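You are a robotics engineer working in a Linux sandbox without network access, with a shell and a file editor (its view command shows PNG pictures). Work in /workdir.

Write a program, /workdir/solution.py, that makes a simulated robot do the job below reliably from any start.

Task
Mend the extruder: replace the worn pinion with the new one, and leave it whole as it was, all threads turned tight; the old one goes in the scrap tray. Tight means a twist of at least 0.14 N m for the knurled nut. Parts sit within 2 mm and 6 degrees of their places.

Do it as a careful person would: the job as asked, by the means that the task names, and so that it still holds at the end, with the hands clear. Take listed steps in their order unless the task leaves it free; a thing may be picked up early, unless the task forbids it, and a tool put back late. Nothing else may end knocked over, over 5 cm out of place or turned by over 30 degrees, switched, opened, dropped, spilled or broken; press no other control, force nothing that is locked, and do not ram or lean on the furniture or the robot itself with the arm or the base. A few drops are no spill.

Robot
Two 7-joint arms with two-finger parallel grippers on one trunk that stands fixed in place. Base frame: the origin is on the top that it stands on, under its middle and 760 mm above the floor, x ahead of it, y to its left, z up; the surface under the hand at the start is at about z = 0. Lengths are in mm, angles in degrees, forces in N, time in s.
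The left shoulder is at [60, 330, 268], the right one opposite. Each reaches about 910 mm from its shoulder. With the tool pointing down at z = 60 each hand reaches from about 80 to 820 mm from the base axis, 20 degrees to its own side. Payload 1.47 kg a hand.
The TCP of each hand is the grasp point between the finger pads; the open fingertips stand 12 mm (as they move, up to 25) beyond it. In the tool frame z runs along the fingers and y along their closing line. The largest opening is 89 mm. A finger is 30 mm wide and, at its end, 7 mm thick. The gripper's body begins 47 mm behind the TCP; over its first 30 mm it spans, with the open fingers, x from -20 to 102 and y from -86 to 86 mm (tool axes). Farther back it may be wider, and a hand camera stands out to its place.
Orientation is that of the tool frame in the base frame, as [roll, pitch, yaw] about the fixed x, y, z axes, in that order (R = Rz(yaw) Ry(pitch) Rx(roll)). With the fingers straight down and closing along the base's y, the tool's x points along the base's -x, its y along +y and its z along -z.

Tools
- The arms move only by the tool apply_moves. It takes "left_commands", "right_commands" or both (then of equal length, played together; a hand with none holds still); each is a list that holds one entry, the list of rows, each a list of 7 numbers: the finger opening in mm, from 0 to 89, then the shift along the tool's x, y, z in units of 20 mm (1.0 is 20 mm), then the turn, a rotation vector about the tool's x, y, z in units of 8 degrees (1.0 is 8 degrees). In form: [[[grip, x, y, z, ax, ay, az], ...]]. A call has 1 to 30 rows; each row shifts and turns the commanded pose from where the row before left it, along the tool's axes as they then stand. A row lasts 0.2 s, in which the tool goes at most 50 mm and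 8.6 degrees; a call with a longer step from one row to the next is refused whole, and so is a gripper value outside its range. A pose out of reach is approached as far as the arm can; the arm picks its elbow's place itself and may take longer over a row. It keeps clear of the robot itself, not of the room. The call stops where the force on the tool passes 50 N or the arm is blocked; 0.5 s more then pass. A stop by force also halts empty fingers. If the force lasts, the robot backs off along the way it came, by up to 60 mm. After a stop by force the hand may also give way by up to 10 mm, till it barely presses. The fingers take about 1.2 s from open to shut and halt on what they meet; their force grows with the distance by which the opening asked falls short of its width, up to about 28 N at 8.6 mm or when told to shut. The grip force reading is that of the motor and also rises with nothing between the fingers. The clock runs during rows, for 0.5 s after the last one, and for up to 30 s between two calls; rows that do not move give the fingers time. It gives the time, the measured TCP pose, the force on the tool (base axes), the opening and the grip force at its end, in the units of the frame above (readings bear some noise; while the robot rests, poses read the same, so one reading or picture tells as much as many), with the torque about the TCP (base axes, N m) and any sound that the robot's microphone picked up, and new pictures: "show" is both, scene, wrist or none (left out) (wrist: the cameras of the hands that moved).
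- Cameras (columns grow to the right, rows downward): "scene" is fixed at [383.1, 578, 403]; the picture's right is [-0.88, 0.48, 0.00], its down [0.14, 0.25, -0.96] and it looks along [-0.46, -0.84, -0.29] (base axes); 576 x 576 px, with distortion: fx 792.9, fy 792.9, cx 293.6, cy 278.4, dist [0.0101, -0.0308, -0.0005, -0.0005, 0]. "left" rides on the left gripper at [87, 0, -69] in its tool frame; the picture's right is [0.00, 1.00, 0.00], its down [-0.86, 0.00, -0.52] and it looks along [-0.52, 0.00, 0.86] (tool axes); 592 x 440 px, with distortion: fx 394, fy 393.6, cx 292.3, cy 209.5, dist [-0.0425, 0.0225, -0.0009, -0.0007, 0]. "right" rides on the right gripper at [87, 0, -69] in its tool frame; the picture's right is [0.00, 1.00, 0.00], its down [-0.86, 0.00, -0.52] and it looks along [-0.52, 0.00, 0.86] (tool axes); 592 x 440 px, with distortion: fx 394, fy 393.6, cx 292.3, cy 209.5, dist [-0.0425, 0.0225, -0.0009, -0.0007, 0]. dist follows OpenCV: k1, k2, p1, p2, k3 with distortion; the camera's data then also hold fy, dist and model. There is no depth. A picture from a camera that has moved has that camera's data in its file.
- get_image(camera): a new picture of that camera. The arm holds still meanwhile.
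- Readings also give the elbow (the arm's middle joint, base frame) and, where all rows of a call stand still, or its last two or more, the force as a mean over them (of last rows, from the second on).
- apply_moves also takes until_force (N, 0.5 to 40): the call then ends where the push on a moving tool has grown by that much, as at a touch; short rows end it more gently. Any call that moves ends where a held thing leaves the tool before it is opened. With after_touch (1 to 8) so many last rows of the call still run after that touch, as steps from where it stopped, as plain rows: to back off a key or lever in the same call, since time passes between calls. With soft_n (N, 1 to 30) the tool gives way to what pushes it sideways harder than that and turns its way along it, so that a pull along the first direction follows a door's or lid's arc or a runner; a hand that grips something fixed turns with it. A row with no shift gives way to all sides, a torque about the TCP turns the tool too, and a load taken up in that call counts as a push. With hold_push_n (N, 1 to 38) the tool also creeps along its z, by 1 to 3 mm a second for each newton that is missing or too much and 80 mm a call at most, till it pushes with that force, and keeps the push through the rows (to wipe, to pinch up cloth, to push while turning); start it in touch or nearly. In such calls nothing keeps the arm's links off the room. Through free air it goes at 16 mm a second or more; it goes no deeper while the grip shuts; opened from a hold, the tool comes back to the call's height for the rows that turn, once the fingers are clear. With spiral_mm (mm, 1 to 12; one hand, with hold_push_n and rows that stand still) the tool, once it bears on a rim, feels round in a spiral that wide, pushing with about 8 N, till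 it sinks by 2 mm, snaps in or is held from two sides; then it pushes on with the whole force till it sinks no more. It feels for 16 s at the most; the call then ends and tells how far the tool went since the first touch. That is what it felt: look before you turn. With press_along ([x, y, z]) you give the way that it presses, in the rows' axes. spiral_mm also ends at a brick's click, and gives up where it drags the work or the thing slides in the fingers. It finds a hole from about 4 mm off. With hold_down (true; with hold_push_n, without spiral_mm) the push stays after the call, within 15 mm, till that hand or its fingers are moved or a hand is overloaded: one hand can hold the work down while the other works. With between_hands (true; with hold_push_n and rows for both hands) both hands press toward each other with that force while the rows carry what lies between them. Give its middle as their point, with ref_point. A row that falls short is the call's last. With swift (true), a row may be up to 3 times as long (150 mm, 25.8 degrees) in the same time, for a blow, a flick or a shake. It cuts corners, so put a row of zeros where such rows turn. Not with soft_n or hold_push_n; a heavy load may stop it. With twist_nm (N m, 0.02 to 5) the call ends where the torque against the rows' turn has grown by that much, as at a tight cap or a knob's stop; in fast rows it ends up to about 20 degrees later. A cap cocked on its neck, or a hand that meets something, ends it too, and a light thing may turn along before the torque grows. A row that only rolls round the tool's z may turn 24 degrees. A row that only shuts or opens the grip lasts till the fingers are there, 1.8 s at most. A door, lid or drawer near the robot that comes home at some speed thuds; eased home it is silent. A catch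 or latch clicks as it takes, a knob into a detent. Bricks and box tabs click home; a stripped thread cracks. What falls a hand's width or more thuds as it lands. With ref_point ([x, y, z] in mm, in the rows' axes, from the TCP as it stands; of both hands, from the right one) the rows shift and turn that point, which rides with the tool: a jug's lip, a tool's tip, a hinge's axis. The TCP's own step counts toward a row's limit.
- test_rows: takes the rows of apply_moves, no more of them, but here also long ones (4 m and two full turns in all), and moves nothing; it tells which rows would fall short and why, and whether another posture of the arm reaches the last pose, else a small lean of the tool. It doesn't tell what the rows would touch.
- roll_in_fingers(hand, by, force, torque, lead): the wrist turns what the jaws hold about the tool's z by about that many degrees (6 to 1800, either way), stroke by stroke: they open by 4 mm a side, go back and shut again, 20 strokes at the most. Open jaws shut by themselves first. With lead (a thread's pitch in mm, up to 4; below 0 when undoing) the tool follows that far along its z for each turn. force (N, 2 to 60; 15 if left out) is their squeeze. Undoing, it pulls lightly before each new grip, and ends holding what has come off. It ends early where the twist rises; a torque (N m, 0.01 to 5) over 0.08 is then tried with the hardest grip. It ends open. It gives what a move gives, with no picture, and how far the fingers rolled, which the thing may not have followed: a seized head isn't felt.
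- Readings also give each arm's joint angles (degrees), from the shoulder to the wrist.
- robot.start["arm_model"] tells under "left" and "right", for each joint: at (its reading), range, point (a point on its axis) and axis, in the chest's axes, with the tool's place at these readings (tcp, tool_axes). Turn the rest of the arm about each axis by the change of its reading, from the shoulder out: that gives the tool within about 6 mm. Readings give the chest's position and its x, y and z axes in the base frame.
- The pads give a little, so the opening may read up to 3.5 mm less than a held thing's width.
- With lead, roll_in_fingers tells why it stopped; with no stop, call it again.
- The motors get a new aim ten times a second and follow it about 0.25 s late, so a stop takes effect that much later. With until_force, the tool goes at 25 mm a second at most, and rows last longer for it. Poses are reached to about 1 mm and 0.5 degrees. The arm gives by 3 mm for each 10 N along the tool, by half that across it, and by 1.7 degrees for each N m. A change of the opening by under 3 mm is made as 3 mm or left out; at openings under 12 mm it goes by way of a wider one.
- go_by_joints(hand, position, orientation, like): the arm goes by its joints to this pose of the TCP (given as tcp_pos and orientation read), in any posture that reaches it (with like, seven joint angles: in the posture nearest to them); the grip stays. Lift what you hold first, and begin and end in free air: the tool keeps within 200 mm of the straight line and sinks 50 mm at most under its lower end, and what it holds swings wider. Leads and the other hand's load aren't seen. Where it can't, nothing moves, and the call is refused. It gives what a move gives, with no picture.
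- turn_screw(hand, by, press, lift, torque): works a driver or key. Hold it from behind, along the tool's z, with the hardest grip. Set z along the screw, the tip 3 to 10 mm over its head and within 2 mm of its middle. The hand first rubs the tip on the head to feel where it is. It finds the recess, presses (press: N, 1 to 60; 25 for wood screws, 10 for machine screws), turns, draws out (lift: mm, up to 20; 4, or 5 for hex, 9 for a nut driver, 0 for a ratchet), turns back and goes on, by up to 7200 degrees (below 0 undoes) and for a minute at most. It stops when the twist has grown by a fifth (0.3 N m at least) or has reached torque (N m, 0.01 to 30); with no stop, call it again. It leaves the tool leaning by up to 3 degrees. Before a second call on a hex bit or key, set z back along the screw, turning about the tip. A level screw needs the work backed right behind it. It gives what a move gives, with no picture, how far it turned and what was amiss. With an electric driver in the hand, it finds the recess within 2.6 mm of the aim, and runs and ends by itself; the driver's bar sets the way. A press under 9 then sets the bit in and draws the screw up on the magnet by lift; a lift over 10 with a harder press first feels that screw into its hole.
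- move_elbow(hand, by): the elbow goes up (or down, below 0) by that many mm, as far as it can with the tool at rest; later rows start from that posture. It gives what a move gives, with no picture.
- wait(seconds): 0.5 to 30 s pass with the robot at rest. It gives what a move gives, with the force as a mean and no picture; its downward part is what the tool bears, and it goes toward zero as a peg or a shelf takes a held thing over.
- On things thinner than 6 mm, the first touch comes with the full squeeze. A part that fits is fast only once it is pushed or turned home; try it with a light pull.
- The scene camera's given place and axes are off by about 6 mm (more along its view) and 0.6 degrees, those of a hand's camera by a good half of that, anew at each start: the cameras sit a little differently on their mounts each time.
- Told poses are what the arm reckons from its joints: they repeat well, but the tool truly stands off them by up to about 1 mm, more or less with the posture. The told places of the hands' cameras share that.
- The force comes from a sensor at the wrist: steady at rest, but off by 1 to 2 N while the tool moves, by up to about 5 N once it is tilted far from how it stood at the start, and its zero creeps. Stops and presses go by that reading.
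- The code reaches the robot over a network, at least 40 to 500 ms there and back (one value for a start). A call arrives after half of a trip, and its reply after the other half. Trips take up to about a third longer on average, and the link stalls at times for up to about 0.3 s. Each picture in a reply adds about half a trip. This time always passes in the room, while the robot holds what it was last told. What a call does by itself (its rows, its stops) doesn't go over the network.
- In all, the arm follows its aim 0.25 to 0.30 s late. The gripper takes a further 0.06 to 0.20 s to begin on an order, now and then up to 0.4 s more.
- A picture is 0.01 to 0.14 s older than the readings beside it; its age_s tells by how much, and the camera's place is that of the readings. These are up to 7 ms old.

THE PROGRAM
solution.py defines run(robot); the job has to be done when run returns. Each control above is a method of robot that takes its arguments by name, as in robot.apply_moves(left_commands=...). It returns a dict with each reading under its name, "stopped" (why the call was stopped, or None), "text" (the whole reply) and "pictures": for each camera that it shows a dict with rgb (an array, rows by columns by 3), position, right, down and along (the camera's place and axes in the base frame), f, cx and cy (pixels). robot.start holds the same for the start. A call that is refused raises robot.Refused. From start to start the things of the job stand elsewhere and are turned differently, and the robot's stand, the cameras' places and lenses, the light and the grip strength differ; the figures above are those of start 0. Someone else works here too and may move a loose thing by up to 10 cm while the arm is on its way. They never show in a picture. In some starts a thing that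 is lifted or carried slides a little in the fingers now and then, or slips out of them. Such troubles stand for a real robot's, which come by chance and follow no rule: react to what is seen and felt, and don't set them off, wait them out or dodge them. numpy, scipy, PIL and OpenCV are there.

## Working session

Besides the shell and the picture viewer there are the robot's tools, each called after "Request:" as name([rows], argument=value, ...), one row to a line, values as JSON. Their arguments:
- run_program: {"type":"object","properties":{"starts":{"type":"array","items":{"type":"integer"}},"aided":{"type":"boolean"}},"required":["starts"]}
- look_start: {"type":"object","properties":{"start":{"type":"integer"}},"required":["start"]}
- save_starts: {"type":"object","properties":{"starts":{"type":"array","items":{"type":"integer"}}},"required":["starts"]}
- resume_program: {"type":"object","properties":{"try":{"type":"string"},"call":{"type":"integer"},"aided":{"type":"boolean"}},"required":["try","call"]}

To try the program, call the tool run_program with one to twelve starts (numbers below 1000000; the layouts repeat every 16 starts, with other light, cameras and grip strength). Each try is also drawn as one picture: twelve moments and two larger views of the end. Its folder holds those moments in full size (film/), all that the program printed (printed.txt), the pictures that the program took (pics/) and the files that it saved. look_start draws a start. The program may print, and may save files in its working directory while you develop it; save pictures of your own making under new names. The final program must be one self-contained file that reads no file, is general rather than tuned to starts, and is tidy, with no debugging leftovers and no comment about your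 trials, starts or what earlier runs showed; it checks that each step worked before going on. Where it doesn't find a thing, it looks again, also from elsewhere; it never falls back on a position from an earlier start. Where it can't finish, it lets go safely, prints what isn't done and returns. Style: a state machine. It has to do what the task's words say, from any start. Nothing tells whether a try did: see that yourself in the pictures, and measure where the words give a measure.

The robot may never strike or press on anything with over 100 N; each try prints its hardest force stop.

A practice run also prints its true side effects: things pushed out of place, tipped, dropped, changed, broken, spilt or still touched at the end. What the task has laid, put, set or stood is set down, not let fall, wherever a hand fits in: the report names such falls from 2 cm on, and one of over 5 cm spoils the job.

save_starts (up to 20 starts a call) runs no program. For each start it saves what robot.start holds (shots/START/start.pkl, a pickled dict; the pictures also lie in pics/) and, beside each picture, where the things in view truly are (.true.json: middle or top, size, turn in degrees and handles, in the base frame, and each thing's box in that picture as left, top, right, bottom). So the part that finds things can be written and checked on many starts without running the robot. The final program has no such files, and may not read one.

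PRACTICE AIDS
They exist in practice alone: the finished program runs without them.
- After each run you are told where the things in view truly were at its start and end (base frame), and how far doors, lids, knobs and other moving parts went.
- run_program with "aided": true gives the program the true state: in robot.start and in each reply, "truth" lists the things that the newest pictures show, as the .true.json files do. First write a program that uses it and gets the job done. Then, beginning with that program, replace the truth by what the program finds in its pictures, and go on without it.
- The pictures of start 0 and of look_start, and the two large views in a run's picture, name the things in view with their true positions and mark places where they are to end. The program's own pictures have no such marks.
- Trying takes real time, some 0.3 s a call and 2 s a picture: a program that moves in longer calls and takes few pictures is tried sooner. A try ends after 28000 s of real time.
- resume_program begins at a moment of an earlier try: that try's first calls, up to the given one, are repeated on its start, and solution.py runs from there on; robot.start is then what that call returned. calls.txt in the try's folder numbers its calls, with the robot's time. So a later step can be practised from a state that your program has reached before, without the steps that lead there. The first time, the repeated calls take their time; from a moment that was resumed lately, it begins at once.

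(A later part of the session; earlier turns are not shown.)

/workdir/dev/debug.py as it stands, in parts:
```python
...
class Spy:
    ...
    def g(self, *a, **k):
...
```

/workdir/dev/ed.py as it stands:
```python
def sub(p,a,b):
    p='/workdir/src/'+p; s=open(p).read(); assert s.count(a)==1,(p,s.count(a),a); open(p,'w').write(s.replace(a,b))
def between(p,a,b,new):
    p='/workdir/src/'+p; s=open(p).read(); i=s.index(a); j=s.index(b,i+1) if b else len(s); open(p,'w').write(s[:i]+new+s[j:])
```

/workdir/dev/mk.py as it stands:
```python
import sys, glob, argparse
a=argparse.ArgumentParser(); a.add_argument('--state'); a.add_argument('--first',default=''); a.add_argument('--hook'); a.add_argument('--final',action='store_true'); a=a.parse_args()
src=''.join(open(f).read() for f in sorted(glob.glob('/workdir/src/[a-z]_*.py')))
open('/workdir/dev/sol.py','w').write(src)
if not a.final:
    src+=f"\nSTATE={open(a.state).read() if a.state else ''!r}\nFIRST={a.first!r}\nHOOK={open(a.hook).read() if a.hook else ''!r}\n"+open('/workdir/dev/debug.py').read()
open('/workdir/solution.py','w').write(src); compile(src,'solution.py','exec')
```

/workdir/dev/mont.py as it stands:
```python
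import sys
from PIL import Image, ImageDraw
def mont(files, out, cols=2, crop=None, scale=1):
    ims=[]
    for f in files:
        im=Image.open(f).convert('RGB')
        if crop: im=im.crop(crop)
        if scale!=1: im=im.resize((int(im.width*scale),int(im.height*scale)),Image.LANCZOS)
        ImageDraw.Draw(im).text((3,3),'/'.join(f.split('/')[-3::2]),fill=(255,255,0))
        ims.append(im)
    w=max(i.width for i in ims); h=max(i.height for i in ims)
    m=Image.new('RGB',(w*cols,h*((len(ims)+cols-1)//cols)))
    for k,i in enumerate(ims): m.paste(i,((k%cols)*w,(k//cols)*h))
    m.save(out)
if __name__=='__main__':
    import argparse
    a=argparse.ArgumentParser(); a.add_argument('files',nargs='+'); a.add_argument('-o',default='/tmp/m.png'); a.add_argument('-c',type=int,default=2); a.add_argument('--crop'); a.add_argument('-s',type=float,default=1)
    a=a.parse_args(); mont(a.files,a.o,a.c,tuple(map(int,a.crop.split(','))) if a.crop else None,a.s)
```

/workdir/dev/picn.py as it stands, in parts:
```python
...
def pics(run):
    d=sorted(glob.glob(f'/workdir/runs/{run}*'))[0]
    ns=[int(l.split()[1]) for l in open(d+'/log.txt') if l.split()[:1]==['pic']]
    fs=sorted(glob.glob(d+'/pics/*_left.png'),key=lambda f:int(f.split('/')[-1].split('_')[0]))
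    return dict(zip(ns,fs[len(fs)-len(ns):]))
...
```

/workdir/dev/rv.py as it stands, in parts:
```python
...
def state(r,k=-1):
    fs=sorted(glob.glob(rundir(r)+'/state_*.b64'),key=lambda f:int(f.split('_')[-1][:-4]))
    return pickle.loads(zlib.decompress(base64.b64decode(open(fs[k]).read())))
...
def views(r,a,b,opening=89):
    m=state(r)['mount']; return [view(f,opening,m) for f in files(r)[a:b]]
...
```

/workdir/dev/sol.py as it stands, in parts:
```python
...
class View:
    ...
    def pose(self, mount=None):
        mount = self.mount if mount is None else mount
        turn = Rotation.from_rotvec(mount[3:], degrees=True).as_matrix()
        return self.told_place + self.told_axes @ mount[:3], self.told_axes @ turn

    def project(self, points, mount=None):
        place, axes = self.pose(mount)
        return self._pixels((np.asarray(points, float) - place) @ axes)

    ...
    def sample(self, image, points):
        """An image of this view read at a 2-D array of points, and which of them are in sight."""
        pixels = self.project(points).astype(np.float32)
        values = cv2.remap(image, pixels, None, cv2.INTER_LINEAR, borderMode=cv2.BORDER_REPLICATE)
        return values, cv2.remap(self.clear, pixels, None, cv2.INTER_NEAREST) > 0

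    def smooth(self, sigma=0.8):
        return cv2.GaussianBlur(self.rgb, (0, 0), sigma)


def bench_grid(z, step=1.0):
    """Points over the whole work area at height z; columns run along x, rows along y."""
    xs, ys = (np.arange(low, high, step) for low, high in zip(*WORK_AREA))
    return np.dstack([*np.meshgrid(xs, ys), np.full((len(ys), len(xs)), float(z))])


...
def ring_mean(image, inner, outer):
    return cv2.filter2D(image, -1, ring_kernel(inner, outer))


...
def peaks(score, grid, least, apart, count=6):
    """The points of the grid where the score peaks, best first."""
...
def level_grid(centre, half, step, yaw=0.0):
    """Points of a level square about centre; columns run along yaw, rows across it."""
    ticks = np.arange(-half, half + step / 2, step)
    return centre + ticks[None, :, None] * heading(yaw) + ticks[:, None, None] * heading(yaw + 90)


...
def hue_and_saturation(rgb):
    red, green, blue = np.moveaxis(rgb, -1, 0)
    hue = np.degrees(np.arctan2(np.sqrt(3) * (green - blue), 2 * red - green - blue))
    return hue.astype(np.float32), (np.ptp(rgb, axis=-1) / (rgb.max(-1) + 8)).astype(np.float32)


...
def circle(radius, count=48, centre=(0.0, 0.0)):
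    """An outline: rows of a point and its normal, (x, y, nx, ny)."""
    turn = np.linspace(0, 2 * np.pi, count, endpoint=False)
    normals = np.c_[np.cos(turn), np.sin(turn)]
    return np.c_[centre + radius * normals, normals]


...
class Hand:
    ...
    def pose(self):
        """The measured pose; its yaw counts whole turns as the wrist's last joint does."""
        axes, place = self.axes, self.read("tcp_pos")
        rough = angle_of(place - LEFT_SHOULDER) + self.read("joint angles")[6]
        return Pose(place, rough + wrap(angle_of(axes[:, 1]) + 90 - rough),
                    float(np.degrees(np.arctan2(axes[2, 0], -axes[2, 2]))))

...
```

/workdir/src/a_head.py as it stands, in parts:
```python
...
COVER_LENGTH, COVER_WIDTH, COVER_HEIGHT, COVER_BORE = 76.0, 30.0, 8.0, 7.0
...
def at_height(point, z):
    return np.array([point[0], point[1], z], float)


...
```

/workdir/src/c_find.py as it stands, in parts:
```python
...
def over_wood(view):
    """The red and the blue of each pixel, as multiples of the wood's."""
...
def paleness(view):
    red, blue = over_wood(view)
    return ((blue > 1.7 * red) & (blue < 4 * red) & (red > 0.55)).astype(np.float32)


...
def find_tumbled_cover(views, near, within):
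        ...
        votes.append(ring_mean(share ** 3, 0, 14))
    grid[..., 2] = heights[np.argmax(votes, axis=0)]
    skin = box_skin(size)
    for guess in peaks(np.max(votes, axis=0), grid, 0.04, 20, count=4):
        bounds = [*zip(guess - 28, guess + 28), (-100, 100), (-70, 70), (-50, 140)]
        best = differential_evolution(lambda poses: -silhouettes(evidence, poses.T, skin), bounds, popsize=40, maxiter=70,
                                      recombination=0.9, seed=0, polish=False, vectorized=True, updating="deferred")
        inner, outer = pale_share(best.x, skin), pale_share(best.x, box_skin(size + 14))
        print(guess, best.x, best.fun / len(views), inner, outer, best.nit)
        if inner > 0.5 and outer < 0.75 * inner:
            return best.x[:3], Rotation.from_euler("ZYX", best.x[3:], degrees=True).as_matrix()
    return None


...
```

```bash
cd /workdir && cat dev/debug.py dev/rv.py dev/lg.sh dev/picn.py; cat /tmp/t.py; ls runs | tail -20; ls runs/025_start143 | head -50
```

```text
# ======== development wrapper ========
import pickle, base64, zlib, traceback, time
np.set_printoptions(precision=1, suppress=True, linewidth=200)
class Spy:
    def __init__(s, robot):
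        s._r = robot; s.start = robot.start; s.Refused = robot.Refused; s.n = 0; s.truth = {}; s.tests = 0; s.t = 0
    def __getattr__(s, name):
        f = getattr(s._r, name)
        def call(**kw):
            s.n += 1
            rep = f(**kw)
            if name == 'test_rows': s.tests += 1; return rep
            for t in rep.get('truth', []): s.truth.setdefault(t['name'], {}); 
            if name == 'get_image':
                if 'truth' in rep: LOG('    pic', s.n, ' '.join(f"{t['name'].replace('extruder ', '')[:6]}{[int(v) for v in t['centre']]}{t['yaw']:.0f}/{t['tilt']}".replace(' ', '') for t in rep['truth'] if any(k in t['name'] for k in ('knurled', 'pinion', 'extruder', 'tray'))))
                else: LOG('    pic', s.n)
                return rep
            s.t = rep['t']
            opts = {k: v for k, v in kw.items() if not k.endswith('commands')} if name == 'apply_moves' else name
            ex = {k: v for k, v in rep.items() if k not in ('text', 'truth', 'pictures', 't', 'stopped') and not k.startswith(('left', 'right', 'chest', 'stop'))}
            LOG('   ', s.n, rep['t'], f"T{s.tests}" if s.tests else '', len(kw.get('left_commands', [[]])[0]), rep['left_tcp_pos'], rep['left_orientation'], 'F', rep['left_contact_force'], 'Tz', rep['left_torque'][2], 'w', rep['left_grip_width'], 'J7', rep['left_joint angles'][6], opts or '', ex or '', (rep['stopped'] or '')[:170])
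            s.tests = 0
            return rep
        return call
_log = open('log.txt', 'w')
def LOG(*a): print(*a, file=_log, flush=True)
def fmt(v):
    if isinstance(v, Part): return f"<{v.name} {v.place} {v.yaw:.1f}{' lying' if v.lying else ''} hold {v.hold}>"
    if isinstance(v, Pose): return f"P({v.place} {v.yaw:.0f} {v.tilt:.0f})"
    if isinstance(v, (tuple, list)): return '[' + ' '.join(fmt(x) for x in v[:3]) + ']' if len(v) < 8 else f'[{len(v)}]'
    if isinstance(v, (View,)) or callable(v): return ''
    if isinstance(v, float): return f'{v:.2f}'
    return str(v)
def trace(cls, name):
    f = getattr(cls, name)
    def g(self, *a, **k):
        if name.startswith('on_'):
            n = self.hand.robot.n; LOG('==', name, 'call', n, 't', self.hand.robot.t)
            r, rd = self.hand.robot, self.hand.reading; self.hand.robot = self.hand.reading = None; grid = self.bench.grid; self.bench.grid = None
            open(f'state_{n}.b64', 'w').write(base64.b64encode(zlib.compress(pickle.dumps(dump(self)))).decode())
            self.hand.robot, self.hand.reading, self.bench.grid = r, rd, grid
        try: out = f(self, *a, **k)
        except Exception as e: LOG('!!', name, repr(e)); raise
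        LOG(' ', name, *[fmt(x) for x in a], '->', fmt(out))
        return out
    setattr(cls, name, g)
def dump(job):
    P = job.bench.parts
    d = {k: v for k, v in vars(job).items() if k not in ('hand', 'bench', 'nuts', 'cover', 'worn', 'new', 'tight')}
    return dict(job=d, tight=[P.index(p) for p in job.tight], parts=[dict(vars(p)) for p in P], bench={k: v for k, v in vars(job.bench).items() if k not in ('parts', 'grid', 'kept_free', 'bumps')}, kept={P.index(k): vars(v) for k, v in job.bench.kept_free.items()},
                mount=job.hand.mount, opening=job.hand.opening, load=None if job.hand.load is None else P.index(job.hand.load))
def restore(job, b):
    d = pickle.loads(zlib.decompress(base64.b64decode(b))); P = job.bench.parts
    vars(job).update(d['job']); job.tight = [P[i] for i in d['tight']]
    for p, v in zip(P, d['parts']): vars(p).update(v)
    vars(job.bench).update(d['bench']); job.bench.kept_free = {P[k]: Pose(**v) for k, v in d.get('kept', {}).items()}; job.hand.mount[:] = d['mount']; job.hand.opening = d['opening']; job.hand.load = None if d['load'] is None else P[d['load']]
for _n in [n for n in dir(Repair) if n.startswith('on_') and n != 'on_extruder'] + ['sight', 'inspect', 'find', 'find_tray', 'pick', 'check_hold', 'choose', 'slide_on', 'twist_up', 'pulls_back', 'confirm', 'close_on', 'lower']:
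    if hasattr(Repair, _n): trace(Repair, _n)
def run(robot):
    job = Repair(Spy(robot))
    if STATE:
        restore(job, STATE); job.ready = False
        def _first(self): self.ready = True; return getattr(State, FIRST) if FIRST else self.next_step()
        Repair.on_get_ready = _first
    if HOOK: exec(HOOK, globals())
    try: job.run()
    except Exception:
        print(traceback.format_exc()[-900:]); LOG(traceback.format_exc())
    LOG('mount', job.hand.mount, 'end', job.hand.robot.t)
"""views of a run"""
import sys, glob, json, pickle, zlib, base64, numpy as np
from PIL import Image
sys.path.insert(0,'/workdir/dev')
import sol
np.set_printoptions(precision=1, suppress=True, linewidth=160)
def rundir(r): return sorted(glob.glob(f'/workdir/runs/{r}*'))[0]
def state(r,k=-1):
    fs=sorted(glob.glob(rundir(r)+'/state_*.b64'),key=lambda f:int(f.split('_')[-1][:-4]))
    return pickle.loads(zlib.decompress(base64.b64decode(open(fs[k]).read())))
def files(r): return sorted(glob.glob(rundir(r)+'/pics/*_left.png'))[1:]
def view(f,opening,mount):
    p=json.load(open(f[:-4]+'.json')); p['rgb']=np.array(Image.open(f).convert('RGB')); return sol.View(p,opening,mount)
def views(r,a,b,opening=89):
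    m=state(r)['mount']; return [view(f,opening,m) for f in files(r)[a:b]]
import cv2
def mapimg(H,vmax=160,marks=(),k=2,label=''):
    im=cv2.applyColorMap(np.clip(H/vmax*255,0,255).astype(np.uint8),cv2.COLORMAP_TURBO); im[H<=0]=255
    im=cv2.resize(im[::-1],None,fx=k,fy=k,interpolation=cv2.INTER_NEAREST)
    P=lambda p:(int((p[0]+45)*k/2),int((290-p[1])*k/2))
    for x in range(0,400,100): cv2.putText(im,str(x),P((x,-285)),0,0.35,(0,0,0))
    for y in range(-200,300,100): cv2.putText(im,str(y),P((-45,y)),0,0.35,(0,0,0))
    for i,m in enumerate(marks): cv2.circle(im,P(m),3,(255,0,255),-1); cv2.putText(im,str(i),P(m+np.array([4,0,0])),0,0.35,(0,0,0))
    cv2.putText(im,label,(30,12),0,0.4,(255,255,255))
    return im
#!/bin/bash
# usage: lg.sh run from_call [to_call] : compact log
f=$(ls -d runs/$1* | head -1)/log.txt
awk -v a=$2 -v b=${3:-99999} '{ if ($1 ~ /^[0-9]+$/) n=$1; else if ($1=="pic") n=$2; if (n>=a && n<=b) print }' $f | sed -E 's/ +/ /g; s/\[-?1(79|80)\.[0-9], /[/; s/, /,/g; s/ body[^ ]*//; s/ Tz / T/' | cut -c1-${W:-200}
"""picture files of the logged calls: picn.py RUN call..."""
import sys,re,glob
def pics(run):
    d=sorted(glob.glob(f'/workdir/runs/{run}*'))[0]
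    ns=[int(l.split()[1]) for l in open(d+'/log.txt') if l.split()[:1]==['pic']]
    fs=sorted(glob.glob(d+'/pics/*_left.png'),key=lambda f:int(f.split('/')[-1].split('_')[0]))
    return dict(zip(ns,fs[len(fs)-len(ns):]))
if __name__=='__main__':
    P=pics(sys.argv[1]); print(*[P[int(n)] for n in sys.argv[2:]])
import sys,time; sys.path.insert(0,'/workdir/dev')
from rv import *; import sol; from sol import *; from picn import pics
for r,c,near,n0 in (('025_start143',(172,18,15),(148,-12,0),245),('025_start147',(156,-43,65),(134,-108,0),348)):
    P=pics(r); m=state(r)['mount']
    ns=[n for n in sorted(P) if n>n0][:8]; V=[view(P[n],22,m) for n in ns]
    print(r,c)
    for vs,w in ((V[:3],110),(V[3:8],250),(V,110)):
        t=time.time(); f=find_tumbled_cover(vs,np.array(near,float),w); print('  ->',f and f[0],round(time.time()-t,1))
021_start126
022_start116
023_start130
023_start132
023_start133
023_start140
024_start128
024_start129
024_start134
024_start135
024_start136
024_start148
025_start128
025_start137
025_start138
025_start139
025_start141
025_start143
025_start147
025_start148
calls.txt
film
film.png
log.txt
pics
printed.txt
solution.py
state_0.b64
state_104.b64
state_162.b64
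state_183.b64
state_2.b64
state_204.b64
state_228.b64
state_243.b64
state_245.b64
state_285.b64
state_286.b64
state_326.b64
state_327.b64
state_367.b64
state_368.b64
state_408.b64
state_409.b64
state_41.b64
state_43.b64
state_448.b64
state_449.b64
state_488.b64
state_489.b64
state_529.b64
state_530.b64
state_569.b64
state_570.b64
state_609.b64
state_610.b64
state_649.b64
state_650.b64
state_689.b64
state_690.b64
state_729.b64
```

```bash
cd /workdir && cp -r src src_bak2 && python3 - <<'E'
import sys; sys.path.insert(0,'dev')
from ed import *
sub('c_find.py','        print(guess, best.x, best.fun / len(views), inner, outer, best.nit)\n','')
E
python3 dev/mk.py --final && wc -l solution.py
```

```text
1658 solution.py
```

Request:
run_program(starts=[200,201])

```text
start 200: the program ran to its end; ended at 803 s after 423 calls; force stops 0; side effects: none; picture: runs/026_start200/film.png
truly, at the start (base frame, mm): idler roller middle [132.0, -36.0, 58.0], turned -90.0 degrees; pinion middle [165.0, 89.0, 9.0], turned -128.0 degrees; extruder cover middle [132.0, -23.0, 72.0], turned -90.0 degrees; knurled nut middle [132.0, 7.0, 83.0], turned -90.0 degrees; knurled nut middle [132.0, -53.0, 83.0], turned -90.0 degrees; worn pinion middle [132.0, -20.0, 59.0], turned -90.0 degrees; scrap top [36.0, -149.0, 4.0], turned -93.0 degrees; small monitor power switch middle [565.0, 145.0, 109.0], turned to -12.0 degrees (shut -12.0, open 12.0); test cradle clamp middle [300.0, -193.0, 87.0], turned to 105.0 degrees (shut 0.0, open 105.0); bench power supply volts dial middle [394.0, -238.0, 62.0], turned to 0.0 degrees (shut 0.0, open 270.0); bench power supply power switch middle [398.0, -300.0, 64.0], turned to -12.0 degrees (shut -12.0, open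 12.0); bench power supply middle [481.0, -260.0, 75.0], turned -90.0 degrees; black banana plug middle [343.0, -240.0, 33.0], turned -90.0 degrees; red banana plug middle [343.0, -280.0, 33.0], turned -90.0 degrees; small monitor middle [565.0, 355.0, 160.0], turned -90.0 degrees; black test lead middle [362.0, -199.0, 15.0]
truly, at the end (base frame, mm): idler roller middle [132.0, -36.0, 58.0], turned -93.0 degrees; pinion middle [132.0, -20.0, 59.0], turned 99.0 degrees; extruder cover middle [132.0, -23.0, 72.0], turned -90.0 degrees; knurled nut middle [132.0, 7.0, 83.0], turned 83.0 degrees; knurled nut middle [132.0, -53.0, 83.0], turned 74.0 degrees; worn pinion middle [38.0, -149.0, 13.0], turned -89.0 degrees; scrap top [35.0, -150.0, 4.0], turned -93.0 degrees; extruder body middle [132.0, -23.0, 45.0], turned -90.0 degrees; lithium cell middle [248.0, -81.0, 9.0], turned -85.0 degrees; test cradle clamp middle [300.0, -193.0, 87.0], turned to 105.0 degrees (shut 0.0, open 105.0); driver board middle [255.0, 40.0, 4.0], turned -82.0 degrees; lithium cell middle [311.0, -91.0, 9.0], turned -85.0 degrees; solder reel middle [262.0, 140.0, 36.0], turned -90.0 degrees; flux brush middle [215.0, -160.0, 10.0], turned -90.0 degrees; plywood tag middle [345.0, 30.0, 3.0], turned -96.0 degrees; soldering station power switch middle [310.0, 196.0, 59.0], turned to -12.0 degrees (shut -12.0, open 12.0)
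truly, parts that move: small monitor power switch turns from -12 (shut) to 12 (open) degrees: -12 at the start, -12 to -12 on the way, -12 at the end; test cradle clamp turns from 0 (shut) to 105 (open) degrees: 105 at the start, 105 to 105 on the way, 105 at the end; bench power supply volts dial turns from 0 (shut) to 270 (open) degrees: 0 at the start, 0 to 0 on the way, 0 at the end; bench power supply power switch turns from -12 (shut) to 12 (open) degrees: -12 at the start, -12 to -12 on the way, -12 at the end; charger rear sprung contact slides from 0 (shut) to 7 (open) mm: -0 at the start, -0 to -0 on the way, -0 at the end; charger front sprung contact slides from 0 (shut) to 7 (open) mm: -0 at the start, -0 to -0 on the way, -0 at the end; soldering station power switch turns from -12 (shut) to 12 (open) degrees: -12 at the start, -12 to -12 on the way, -12 at the end; cell charger test button slides from 0 (shut) to 3 (open) mm: -0 at the start, -0 to -0 on the way, -0 at the end
Setback while trying to take off the cover: the cover slipped out of the fingers
A nut is tight at 0.26 N m.
A nut is tight at 0.25 N m.
The extruder is mended, and the worn pinion is in the scrap tray.

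start 201: the program ran to its end; ended at 719 s after 401 calls; force stops 0; side effects: none; picture: runs/026_start201/film.png
truly, at the start (base frame, mm): idler roller middle [132.0, -36.0, 58.0], turned -90.0 degrees; pinion middle [161.0, 97.0, 9.0], turned -98.0 degrees; extruder cover middle [132.0, -23.0, 72.0], turned -90.0 degrees; knurled nut middle [132.0, 7.0, 83.0], turned -90.0 degrees; knurled nut middle [132.0, -53.0, 83.0], turned -90.0 degrees; worn pinion middle [132.0, -20.0, 59.0], turned -90.0 degrees; scrap top [95.0, -167.0, 4.0], turned -136.0 degrees; bench power supply power switch middle [398.0, -300.0, 64.0], turned to -12.0 degrees (shut -12.0, open 12.0); small monitor power switch middle [565.0, 145.0, 109.0], turned to -12.0 degrees (shut -12.0, open 12.0); soldering station power switch middle [310.0, 196.0, 59.0], turned to -12.0 degrees (shut -12.0, open 12.0); bench power supply middle [481.0, -260.0, 75.0], turned -90.0 degrees; bench power supply volts dial middle [394.0, -238.0, 62.0], turned to 0.0 degrees (shut 0.0, open 270.0); test cradle clamp middle [300.0, -193.0, 87.0], turned to 105.0 degrees (shut 0.0, open 105.0); solder reel middle [262.0, 140.0, 36.0], turned -90.0 degrees; plywood tag middle [345.0, 30.0, 3.0], turned -96.0 degrees; soldering station middle [374.0, 240.0, 45.0], turned -90.0 degrees
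truly, at the end (base frame, mm): idler roller middle [132.0, -36.0, 58.0], turned -93.0 degrees; pinion middle [132.0, -20.0, 59.0], turned -137.0 degrees; extruder cover middle [132.0, -23.0, 72.0], turned -90.0 degrees; knurled nut middle [132.0, 7.0, 83.0], turned 75.0 degrees; knurled nut middle [132.0, -53.0, 83.0], turned 77.0 degrees; worn pinion middle [96.0, -167.0, 13.0], turned -46.0 degrees; scrap top [95.0, -167.0, 4.0], turned -136.0 degrees; extruder body middle [132.0, -23.0, 45.0], turned -90.0 degrees; lithium cell middle [248.0, -81.0, 9.0], turned -85.0 degrees; test cradle clamp middle [300.0, -193.0, 87.0], turned to 105.0 degrees (shut 0.0, open 105.0); driver board middle [255.0, 40.0, 4.0], turned -82.0 degrees; lithium cell middle [311.0, -91.0, 9.0], turned -85.0 degrees; solder reel middle [262.0, 140.0, 36.0], turned -90.0 degrees; flux brush middle [215.0, -160.0, 10.0], turned -90.0 degrees; plywood tag middle [345.0, 30.0, 3.0], turned -96.0 degrees; soldering station power switch middle [310.0, 196.0, 59.0], turned to -12.0 degrees (shut -12.0, open 12.0)
truly, parts that move: bench power supply power switch turns from -12 (shut) to 12 (open) degrees: -12 at the start, -12 to -12 on the way, -12 at the end; small monitor power switch turns from -12 (shut) to 12 (open) degrees: -12 at the start, -12 to -12 on the way, -12 at the end; soldering station power switch turns from -12 (shut) to 12 (open) degrees: -12 at the start, -12 to -12 on the way, -12 at the end; bench power supply volts dial turns from 0 (shut) to 270 (open) degrees: 0 at the start, 0 to 0 on the way, 0 at the end; test cradle clamp turns from 0 (shut) to 105 (open) degrees: 105 at the start, 105 to 105 on the way, 105 at the end; charger front sprung contact slides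 from 0 (shut) to 7 (open) mm: -0 at the start, -0 to -0 on the way, -0 at the end; soldering station heat dial turns from 0 (shut) to 180 (open) degrees: 0 at the start, 0 to 0 on the way, 0 at the end
A nut is tight at 0.24 N m.
A nut is tight at 0.23 N m.
The extruder is mended, and the worn pinion is in the scrap tray.
```

```bash
cd /workdir && cat > /tmp/show.py <<'E'
import sys; sys.path.insert(0,'/workdir/dev')
from picn import pics
fs=[]
for r,n0 in (('025_start143',245),('025_start147',348)):
    P=pics(r); ns=[n for n in sorted(P) if n>n0][:6]; fs+=[P[n] for n in ns]
print(*fs)
E
python3 dev/mont.py $(python3 /tmp/show.py) -c 3 -s 0.8
```

```text
(no output)
```

View /tmp/m.png

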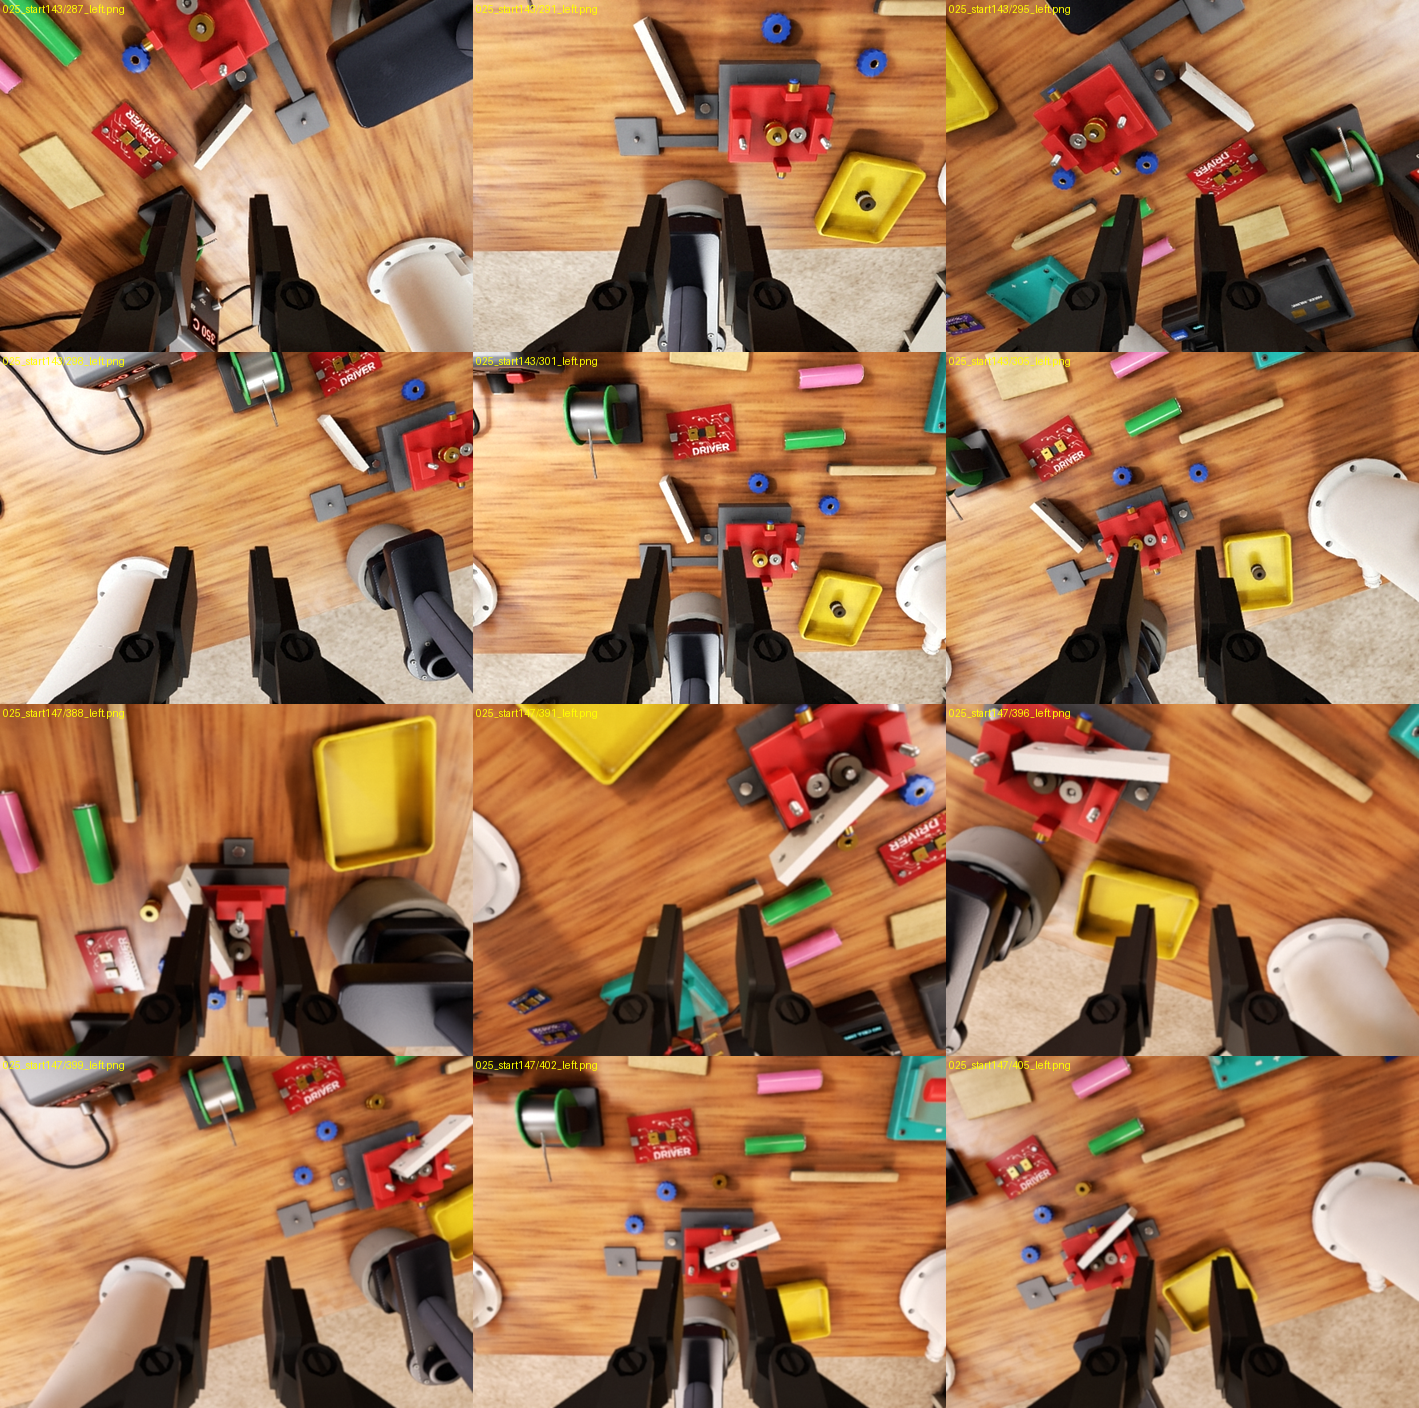

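```bash
cd /workdir && python3 - <<'E'
import sys; sys.path.insert(0,'dev')
from ed import *
between('c_find.py','def box_skin','def tray_yellow','''def whiteness(view):
    return paleness(view) * np.clip((over_wood(view)[0] - 0.55) / 0.4, 0, 1)


def find_white_things(views):
    """The points at any height where the views agree on something white of at most the cover's size, best first."""
    images, heights, scores = [whiteness(view).astype(np.float32) for view in views], np.arange(8, 100, 6), []
    for z in heights:
        grid = bench_grid(z, 2.0)
        plans = [view.sample(image, grid) for view, image in zip(views, images)]
        agreed = (sum(plan * seen for plan, seen in plans) / (sum(seen * 1.0 for _, seen in plans) + 0.3)) ** 3
        scores.append(ring_mean(agreed, 0, 15) - 2.5 * ring_mean(agreed, 24, 29))
    grid[..., 2] = heights[np.argmax(scores, axis=0)]
    return peaks(np.max(scores, axis=0), grid, 0.015, 25)


def box_skin(size):
    """Points spread over the faces of a box, and for each the normal of its patch, as long as the patch is large."""
    points, patches = [], []
    for axis, side in product(range(3), (-0.5, 0.5)):
        ticks = [[side] if k == axis else (np.arange(count) + 0.5) / count - 0.5 for k, count in enumerate((12, 5, 2))]
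        face = list(product(*ticks))
        points += face
        patches += [np.eye(3)[axis] * size.prod() / size[axis] / len(face)] * len(face)
    return np.array(points) * size, np.array(patches)


def find_tumbled_cover(views, near):
    """The middle and the axes of a cover that lies any way up near this point, or None.

    It is the box whose silhouettes hold the most that is pale and the least that is brightly coloured.
    """
    size = np.array([COVER_LENGTH, COVER_WIDTH, COVER_HEIGHT])
    pale = [paleness(view) for view in views]
    evidence = [cv2.GaussianBlur(np.where(mask, 1, -np.clip(2.5 * over_wood(view)[0] - 1, 0.15, 1)), (0, 0), 1.0)
                .astype(np.float32) for view, mask in zip(views, pale)]

    def silhouettes(images, poses, skin):
        axes = Rotation.from_euler("ZYX", poses[:, 3:], degrees=True).as_matrix()
        points, total = poses[:, None, :3] + skin[0] @ axes.transpose(0, 2, 1), 0.0
        for view, image in zip(views, images):
            values, seen = view.sample(image, points)
            sight = np.einsum("kij,ki->kj", axes, view.pose()[0] - poses[:, :3])
            facing = np.abs(sight @ skin[1].T) / np.linalg.norm(sight, axis=1, keepdims=True)
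            total += (np.where(points[..., 2] > -1, values, -1) * seen * facing).sum(1) / 2
        return total

    def pale_share(pose, skin):
        return silhouettes(pale, pose[None], skin)[0] / (silhouettes([view.clear * 1.0 for view in views], pose[None], skin)[0] + 200)

    skin = box_skin(size)
    bounds = [*zip(near - 28, near + 28), (-100, 100), (-70, 70), (-50, 140)]
    best = differential_evolution(lambda poses: -silhouettes(evidence, poses.T, skin), bounds, popsize=40, maxiter=70,
                                  recombination=0.9, seed=0, polish=False, vectorized=True, updating="deferred")
    inner, outer = pale_share(best.x, skin), pale_share(best.x, box_skin(size + 14))
    print(near, best.x, best.fun / len(views), inner, outer, best.nit)
    if inner > 0.5 and outer < 0.75 * inner:
        return best.x[:3], Rotation.from_euler("ZYX", best.x[3:], degrees=True).as_matrix()
    return None


''')
E
python3 dev/mk.py && cat > /tmp/t.py <<'E'
import sys,time; sys.path.insert(0,'/workdir/dev')
from rv import *; import sol; from sol import *; from picn import pics
for r,c,near,n0 in (('025_start143',(172,18,15),(148,-12,0),245),('025_start147',(156,-43,65),(134,-108,0),348)):
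    P=pics(r); m=state(r)['mount']
    ns=[n for n in sorted(P) if n>n0][:8]; V=[view(P[n],42,m) for n in ns]
    print(r,c)
    for vs in (V[:3],V[3:8],V):
        t=time.time(); g=find_white_things(vs); print('  cands',*g,round(time.time()-t,1))
        for q in g[:2]:
            t=time.time(); f=find_tumbled_cover(vs,q); print('  ->',f and f[0],round(time.time()-t,1))
E
python3 /tmp/t.py
```

```text
025_start143 (172, 18, 15)
  cands [ 53. 288.  14.] [ 399. -206.   62.] [247. 162.   8.] [399. 288.  32.] [  15. -184.   98.] [-45. 196.  44.] 0.6
[ 53. 288.  14.] [ 47.8 284.   38.4 -51.7  45.8  10.9] -790.4460577887008 0.9222210492674822 0.888461606889111 16
  -> None 0.4
[ 399. -206.   62.] [ 426.3 -224.2   40.4   76.4  -40.6   92.8] -441.42383365063597 0.8137491088134875 0.5521645581134813 31
  -> [ 426.3 -224.2   40.4] 0.5
  cands [ 59. 288.  14.] [287. 288.   8.] [-45. 242.  74.] [-45. -60.  98.] [-45. 142.  74.] [ 309. -140.   14.] 0.8
[ 59. 288.  14.] [ 31.2 291.6  22.9 -34.9  34.8  -0.2] -661.8918291698126 0.8844550146301604 0.6248343725859307 34
  -> [ 31.2 291.6  22.9] 0.8
[287. 288.   8.] [308.1 279.5  10.8  23.5 -11.5  -0.4] -670.2926915965728 0.9321514891275178 0.7264056546477847 24
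  -> None 0.7
  cands [ 61. 288.  20.] [289. 288.   8.] [ 399. -206.   62.] [-45. 240.  62.] [-45. 146.  74.] [ 355. -174.   86.] 1.1
[ 61. 288.  20.] [ 35.3 286.1  29.6 -36.7  39.   24.3] -685.1996010760795 0.9047721876264951 0.7413472099896669 21
  -> None 1.0
[289. 288.   8.] [292.7 288.   14.  -99.9  18.5  -0.1] -502.18306584771625 0.8215191652388951 0.536953891092141 47
  -> [292.7 288.   14. ] 1.4
025_start147 (156, -43, 65)
  cands [ -45. -204.   38.] [345.  22.   8.] [   3. -184.   98.] [295.  14.  44.] [  93. -320.    8.] [-45. -54.  44.] 0.5
[ -45. -204.   38.] [ -72.1 -230.5   24.   -93.9  -29.   -28.5] -788.1901476927784 0.9220816831067404 0.8469588235099088 21
  -> None 0.4
[345.  22.   8.] [337.5  28.5   8.3  80.2   4.5 -10.7] -1042.0284085247538 0.9324080534029647 0.2817879078660283 28
  -> [337.5  28.5   8.3] 0.5
  cands [ 63. 288.  20.] [-45. 232.  74.] [-45. -62.  98.] [271. 288.  68.] [-45. 132.  74.] [311. -90.   8.] 0.7
[ 63. 288.  20.] [ 45.3 290.3   4.8 -14.5   0.8   3.4] -762.8224905761082 0.8377835668560492 -14.33510189893927 33
  -> [ 45.3 290.3   4.8] 0.8
[-45. 232.  74.] [-49.8 232.2  46.1  75.9 -15.2  29.2] -838.7354213654498 0.9386126895201504 0.8075316674504815 32
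  -> None 0.8
  cands [ 63. 288.  20.] [-45. 232.  74.] [-45. -60.  98.] [343.  36.   8.] [ -45. -202.   68.] [271. 288.  68.] 1.1
[ 63. 288.  20.] [ 45.3 290.3   4.8 -14.5   0.8   3.4] -476.7640566100676 0.8377835668560492 -14.33510189893927 33
  -> [ 45.3 290.3   4.8] 1.2
[-45. 232.  74.] [-49.8 232.2  46.1  75.9 -15.2  29.2] -524.2096383534061 0.9386126895201504 0.8075316674504815 32
  -> None 1.2
```

```bash
cd /workdir && cat > /tmp/t2.py <<'E'
import sys,time; sys.path.insert(0,'/workdir/dev')
from rv import *; import sol; from sol import *; from picn import pics
rows=[]
for r,c,near,n0 in (('025_start143',(172,18,15),(148,-12,0),245),('025_start147',(156,-43,65),(134,-108,0),348)):
    P=pics(r); m=state(r)['mount']
    ns=[n for n in sorted(P) if n>n0][:8]; V=[view(P[n],42,m) for n in ns]
    ims=[]
    for v in V[:6]:
        im=(whiteness(v)*255).astype(np.uint8); im=cv2.cvtColor(im,cv2.COLOR_GRAY2BGR); im[v.clear==0]=(80,0,0)
        p=v.project(np.array(c,float)); cv2.circle(im,(int(p[0]),int(p[1])),4,(0,0,255),-1)
        ims.append(cv2.resize(im,None,fx=.7,fy=.7))
    rows+= [np.hstack(ims[:3]),np.hstack(ims[3:])]
cv2.imwrite('/tmp/m.png',np.vstack(rows))
E
python3 /tmp/t2.py
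```

```text
(no output)
```

View /tmp/m.png

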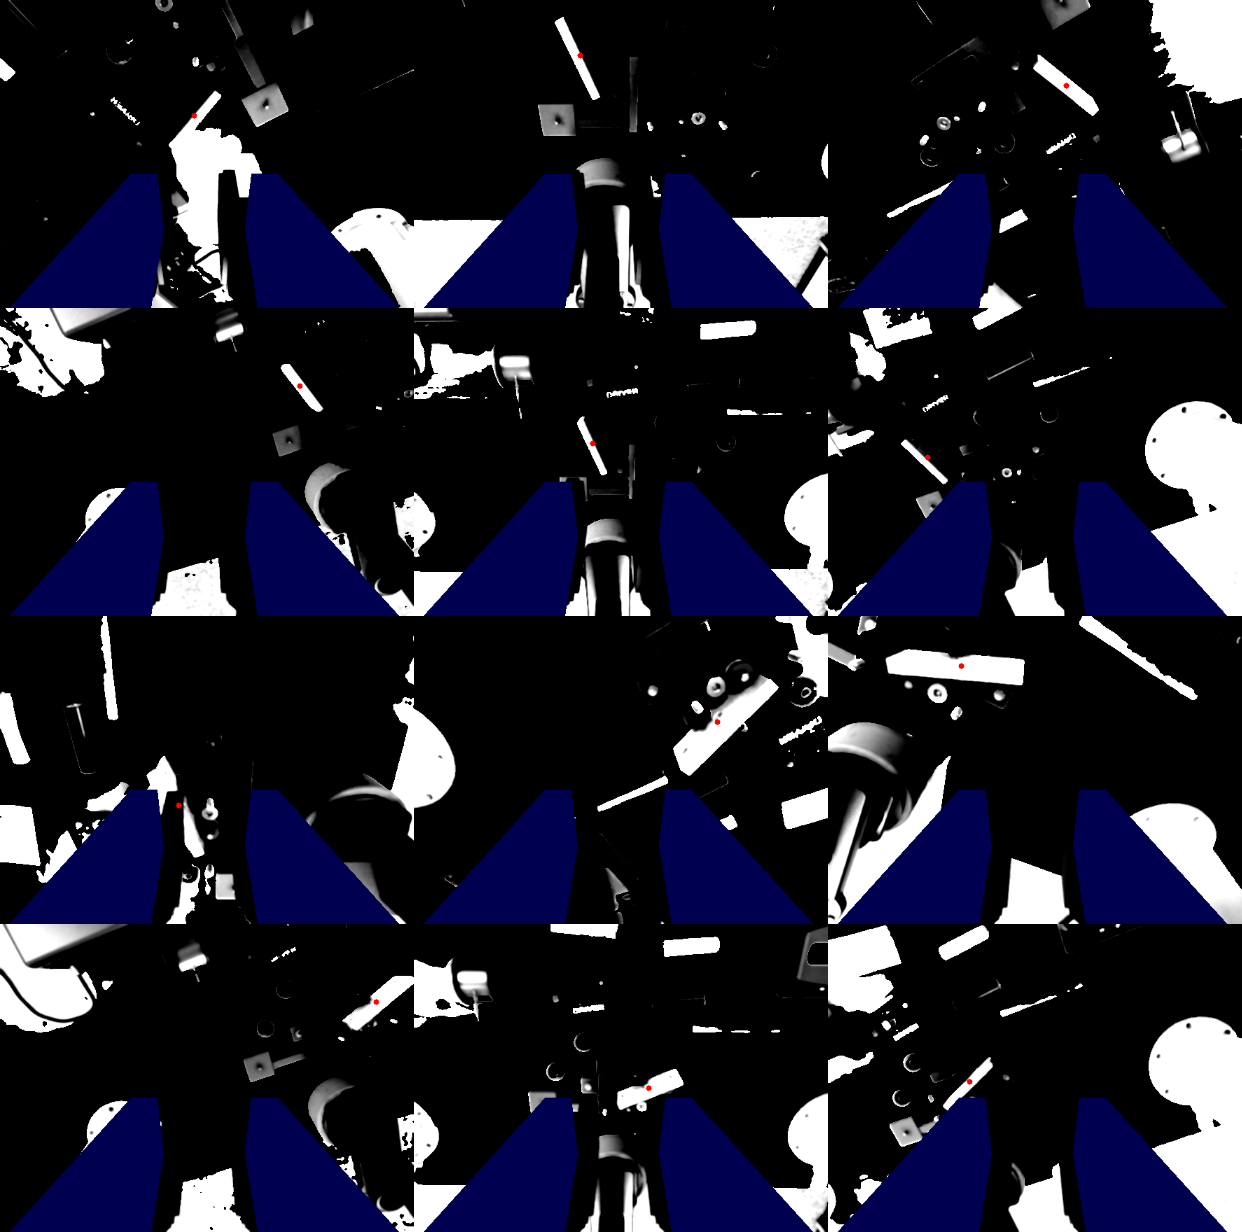

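```bash
cd /workdir && cat > /tmp/t3.py <<'E'
import sys,time,os; sys.path.insert(0,'/workdir/dev')
from rv import *; import sol; from sol import *
np.set_printoptions(precision=2)
seen=set()
for d in sorted(glob.glob('runs/0[12]*'))[::-1]:
    r=d.split('/')[1]; s=r.split('start')[-1]
    if s in seen or not os.path.exists(d+'/state_0.b64') or not os.path.exists(d+'/state_2.b64'): continue
    try:
        st=state(r); ye=round((st['bench']['extruder'][0][1]+23)/50)*50-23; v=views(r,1,2)[0]
    except Exception as e: continue
    seen.add(s)
    wood=None; out=[]
    red,blue=over_wood(v); h,sat=hue_and_saturation(v.smooth(1.0))
    for p in ((132,ye+12,76),(345,ye+53,6),(311,ye-68,17),(102,ye+110,5)):
        u=v.project(np.array(p,float)).astype(int)
        if 0<=u[0]<592 and 0<=u[1]<440 and v.clear[u[1],u[0]]: out.append(f"r{red[u[1],u[0]]:.2f} q{blue[u[1],u[0]]/red[u[1],u[0]]:.2f} s{sat[u[1],u[0]]:.2f}")
        else: out.append(' '*17)
    print(f'{s:4}',' | '.join(out))
E
python3 /tmp/t3.py
```

```text
148  r0.89 q2.19 s0.23 |                   | r1.18 q2.13 s0.39 | r0.80 q2.44 s0.14
147  r0.94 q2.32 s0.17 |                   | r1.18 q2.19 s0.40 | r0.79 q2.56 s0.09
143  r1.06 q2.40 s0.04 |                   | r1.17 q2.06 s0.38 | r0.77 q2.55 s0.01
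141  r0.91 q2.29 s0.08 |                   | r1.17 q2.08 s0.30 | r0.80 q2.48 s0.02
139  r1.04 q2.53 s0.12 |                   | r1.29 q2.17 s0.47 | r0.71 q3.03 s0.05
138  r0.87 q2.35 s0.11 |                   | r1.23 q2.22 s0.34 | r0.74 q2.62 s0.01
137  r0.89 q2.43 s0.04 |                   | r1.27 q2.07 s0.38 | r0.71 q2.75 s0.08
128  r1.12 q2.36 s0.13 |                   | r1.14 q2.06 s0.40 | r0.78 q2.48 s0.09
136  r1.00 q2.56 s0.17 |                   | r1.35 q2.21 s0.44 | r0.72 q2.99 s0.06
135  r0.88 q2.34 s0.07 |                   | r1.21 q2.15 s0.38 | r0.74 q2.62 s0.06
134  r0.89 q2.42 s0.10 |                   | r1.24 q2.24 s0.32 | r0.73 q2.70 s0.01
129  r0.90 q2.47 s0.13 |                   | r1.29 q2.22 s0.38 | r0.73 q2.88 s0.03
```

```bash
cd /workdir && python3 - <<'E'
import sys; sys.path.insert(0,'dev')
from ed import *
between('c_find.py','def whiteness','def box_skin','''def whiteness(view):
    saturation = hue_and_saturation(view.smooth(1.0))[1]
    return paleness(view) * np.clip((over_wood(view)[0] - 0.55) / 0.4, 0, 1) * np.clip((0.32 - saturation) / 0.08, 0, 1)


def find_white_things(views, near):
    """The points at any height where the views agree on something white and no larger than the cover.

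    The clearest and nearest come first.
    """
    images, heights, scores = [whiteness(view).astype(np.float32) for view in views], np.arange(8, 100, 6), []
    for z in heights:
        grid = level_grid(at_height(near, z), 240, 2.0)
        plans = [view.sample(image, grid) for view, image in zip(views, images)]
        agreed = (sum(plan * seen for plan, seen in plans) / (sum(seen * 1.0 for _, seen in plans) + 0.5)) ** 3
        scores.append(ring_mean(agreed, 0, 15) - 2.5 * ring_mean(agreed, 24, 29))
    grid[..., 2] = heights[np.argmax(scores, axis=0)]
    nearness = np.exp(-np.sum((grid - near)[..., :2] ** 2, axis=2) / 130 ** 2)
    return peaks(np.max(scores, axis=0) * nearness, grid, 0.004, 25)


''')
E
python3 dev/mk.py && sed -i 's/find_white_things(vs)/find_white_things(vs,np.array(near,float))/' /tmp/t.py && python3 /tmp/t.py
```

```text
025_start143 (172, 18, 15)
  cands [172.  18.  26.] [94. 54.  8.] [  24. -174.   98.] [146. 122.  98.] [248. 164.   8.] [296.  88.  14.] 0.7
[172.  18.  26.] [170.   18.8  21.   22.4  -1.6  96.2] -785.6304596356123 0.8288030795847712 0.22670739459347783 35
  -> [170.   18.8  21. ] 0.6
[94. 54.  8.] [104.9  36.3  22.6 -89.7 -35.2   0. ] -622.0552198457517 0.6333773506052472 0.17831401851079884 42
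  -> [104.9  36.3  22.6] 0.6
  cands [172.  16.  26.] [36. 20.  8.] [-28. -62.  98.] [-10.  40.  98.] [254.  78.  56.] [96. 56.  8.] 1.0
[172.  16.  26.] [170.5  16.9  19.4  22.6   0.   91.3] -728.7406681353381 0.705306628215567 -0.23974041682468084 29
  -> [170.5  16.9  19.4] 0.7
[36. 20.  8.] [ 23.5  13.5   5.6 -62.5  -0.8 -10. ] -603.6812290317255 0.6843434464569466 -2.900229588630936 30
  -> [23.5 13.5  5.6] 0.8
  cands [172.  16.  26.] [-10.  40.  98.] [96. 56.  8.] [36. 12.  8.] [252.  80.  56.] [-28. -62.  98.] 1.4
[172.  16.  26.] [170.3  17.4  19.7  22.7   0.7  91.4] -727.8869361059413 0.7355370531982953 -0.27491459557642545 30
  -> [170.3  17.4  19.7] 1.3
[-10.  40.  98.] [-35.3  31.6  87.6   5.4  61.9  16.7] -284.1596791320256 0.49805257194878627 0.2863183818340143 26
  -> None 1.1
025_start147 (156, -43, 65)
  cands [154. -50.  74.] [  84. -206.   92.] [  92. -256.   50.] [198. -26.   8.] [ 156. -210.   98.] [  -0. -166.   98.] 0.6
[154. -50.  74.] [153.5 -41.   62.6 -63.7  -0.5  59.3] -1102.6902325336264 0.672995532045511 0.36433136162365654 31
  -> [153.5 -41.   62.6] 0.5
[  84. -206.   92.] [  79.6 -234.    68.9  -42.9   21.1  103.7] -530.9625027060009 0.8531944011456671 0.6182399470515595 45
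  -> [  79.6 -234.    68.9] 0.7
  cands [154. -50.  68.] [-56. -64.  98.] [  82. -276.   44.] [134. -96.   8.] [104.  88.   8.] 0.9
[154. -50.  68.] [155.6 -42.1  66.4 -64.8   2.   92.6] -1039.3346398027802 0.880435972827216 0.3915307261061454 26
  -> [155.6 -42.1  66.4] 0.7
[-56. -64.  98.] [-43.7 -57.1  71.1  93.6  -2.2  31. ] -1151.3725012479458 0.7633730969499378 0.6507884187294155 22
  -> None 0.7
  cands [154. -50.  68.] [  92. -276.   56.] [-52. -58.  98.] [56.  2. 32.] [138.  -2.  80.] 1.4
[154. -50.  68.] [155.9 -41.8  67.4 -65.5   2.2  92.2] -1059.273276100024 0.8715064200500504 0.3889305134749067 26
  -> [155.9 -41.8  67.4] 1.1
[  92. -276.   56.] [  87.9 -282.    28.9  -35.4    3.8  122.8] -881.9739730511375 0.9512256666593435 0.8019264283860744 23
  -> None 1.1
```

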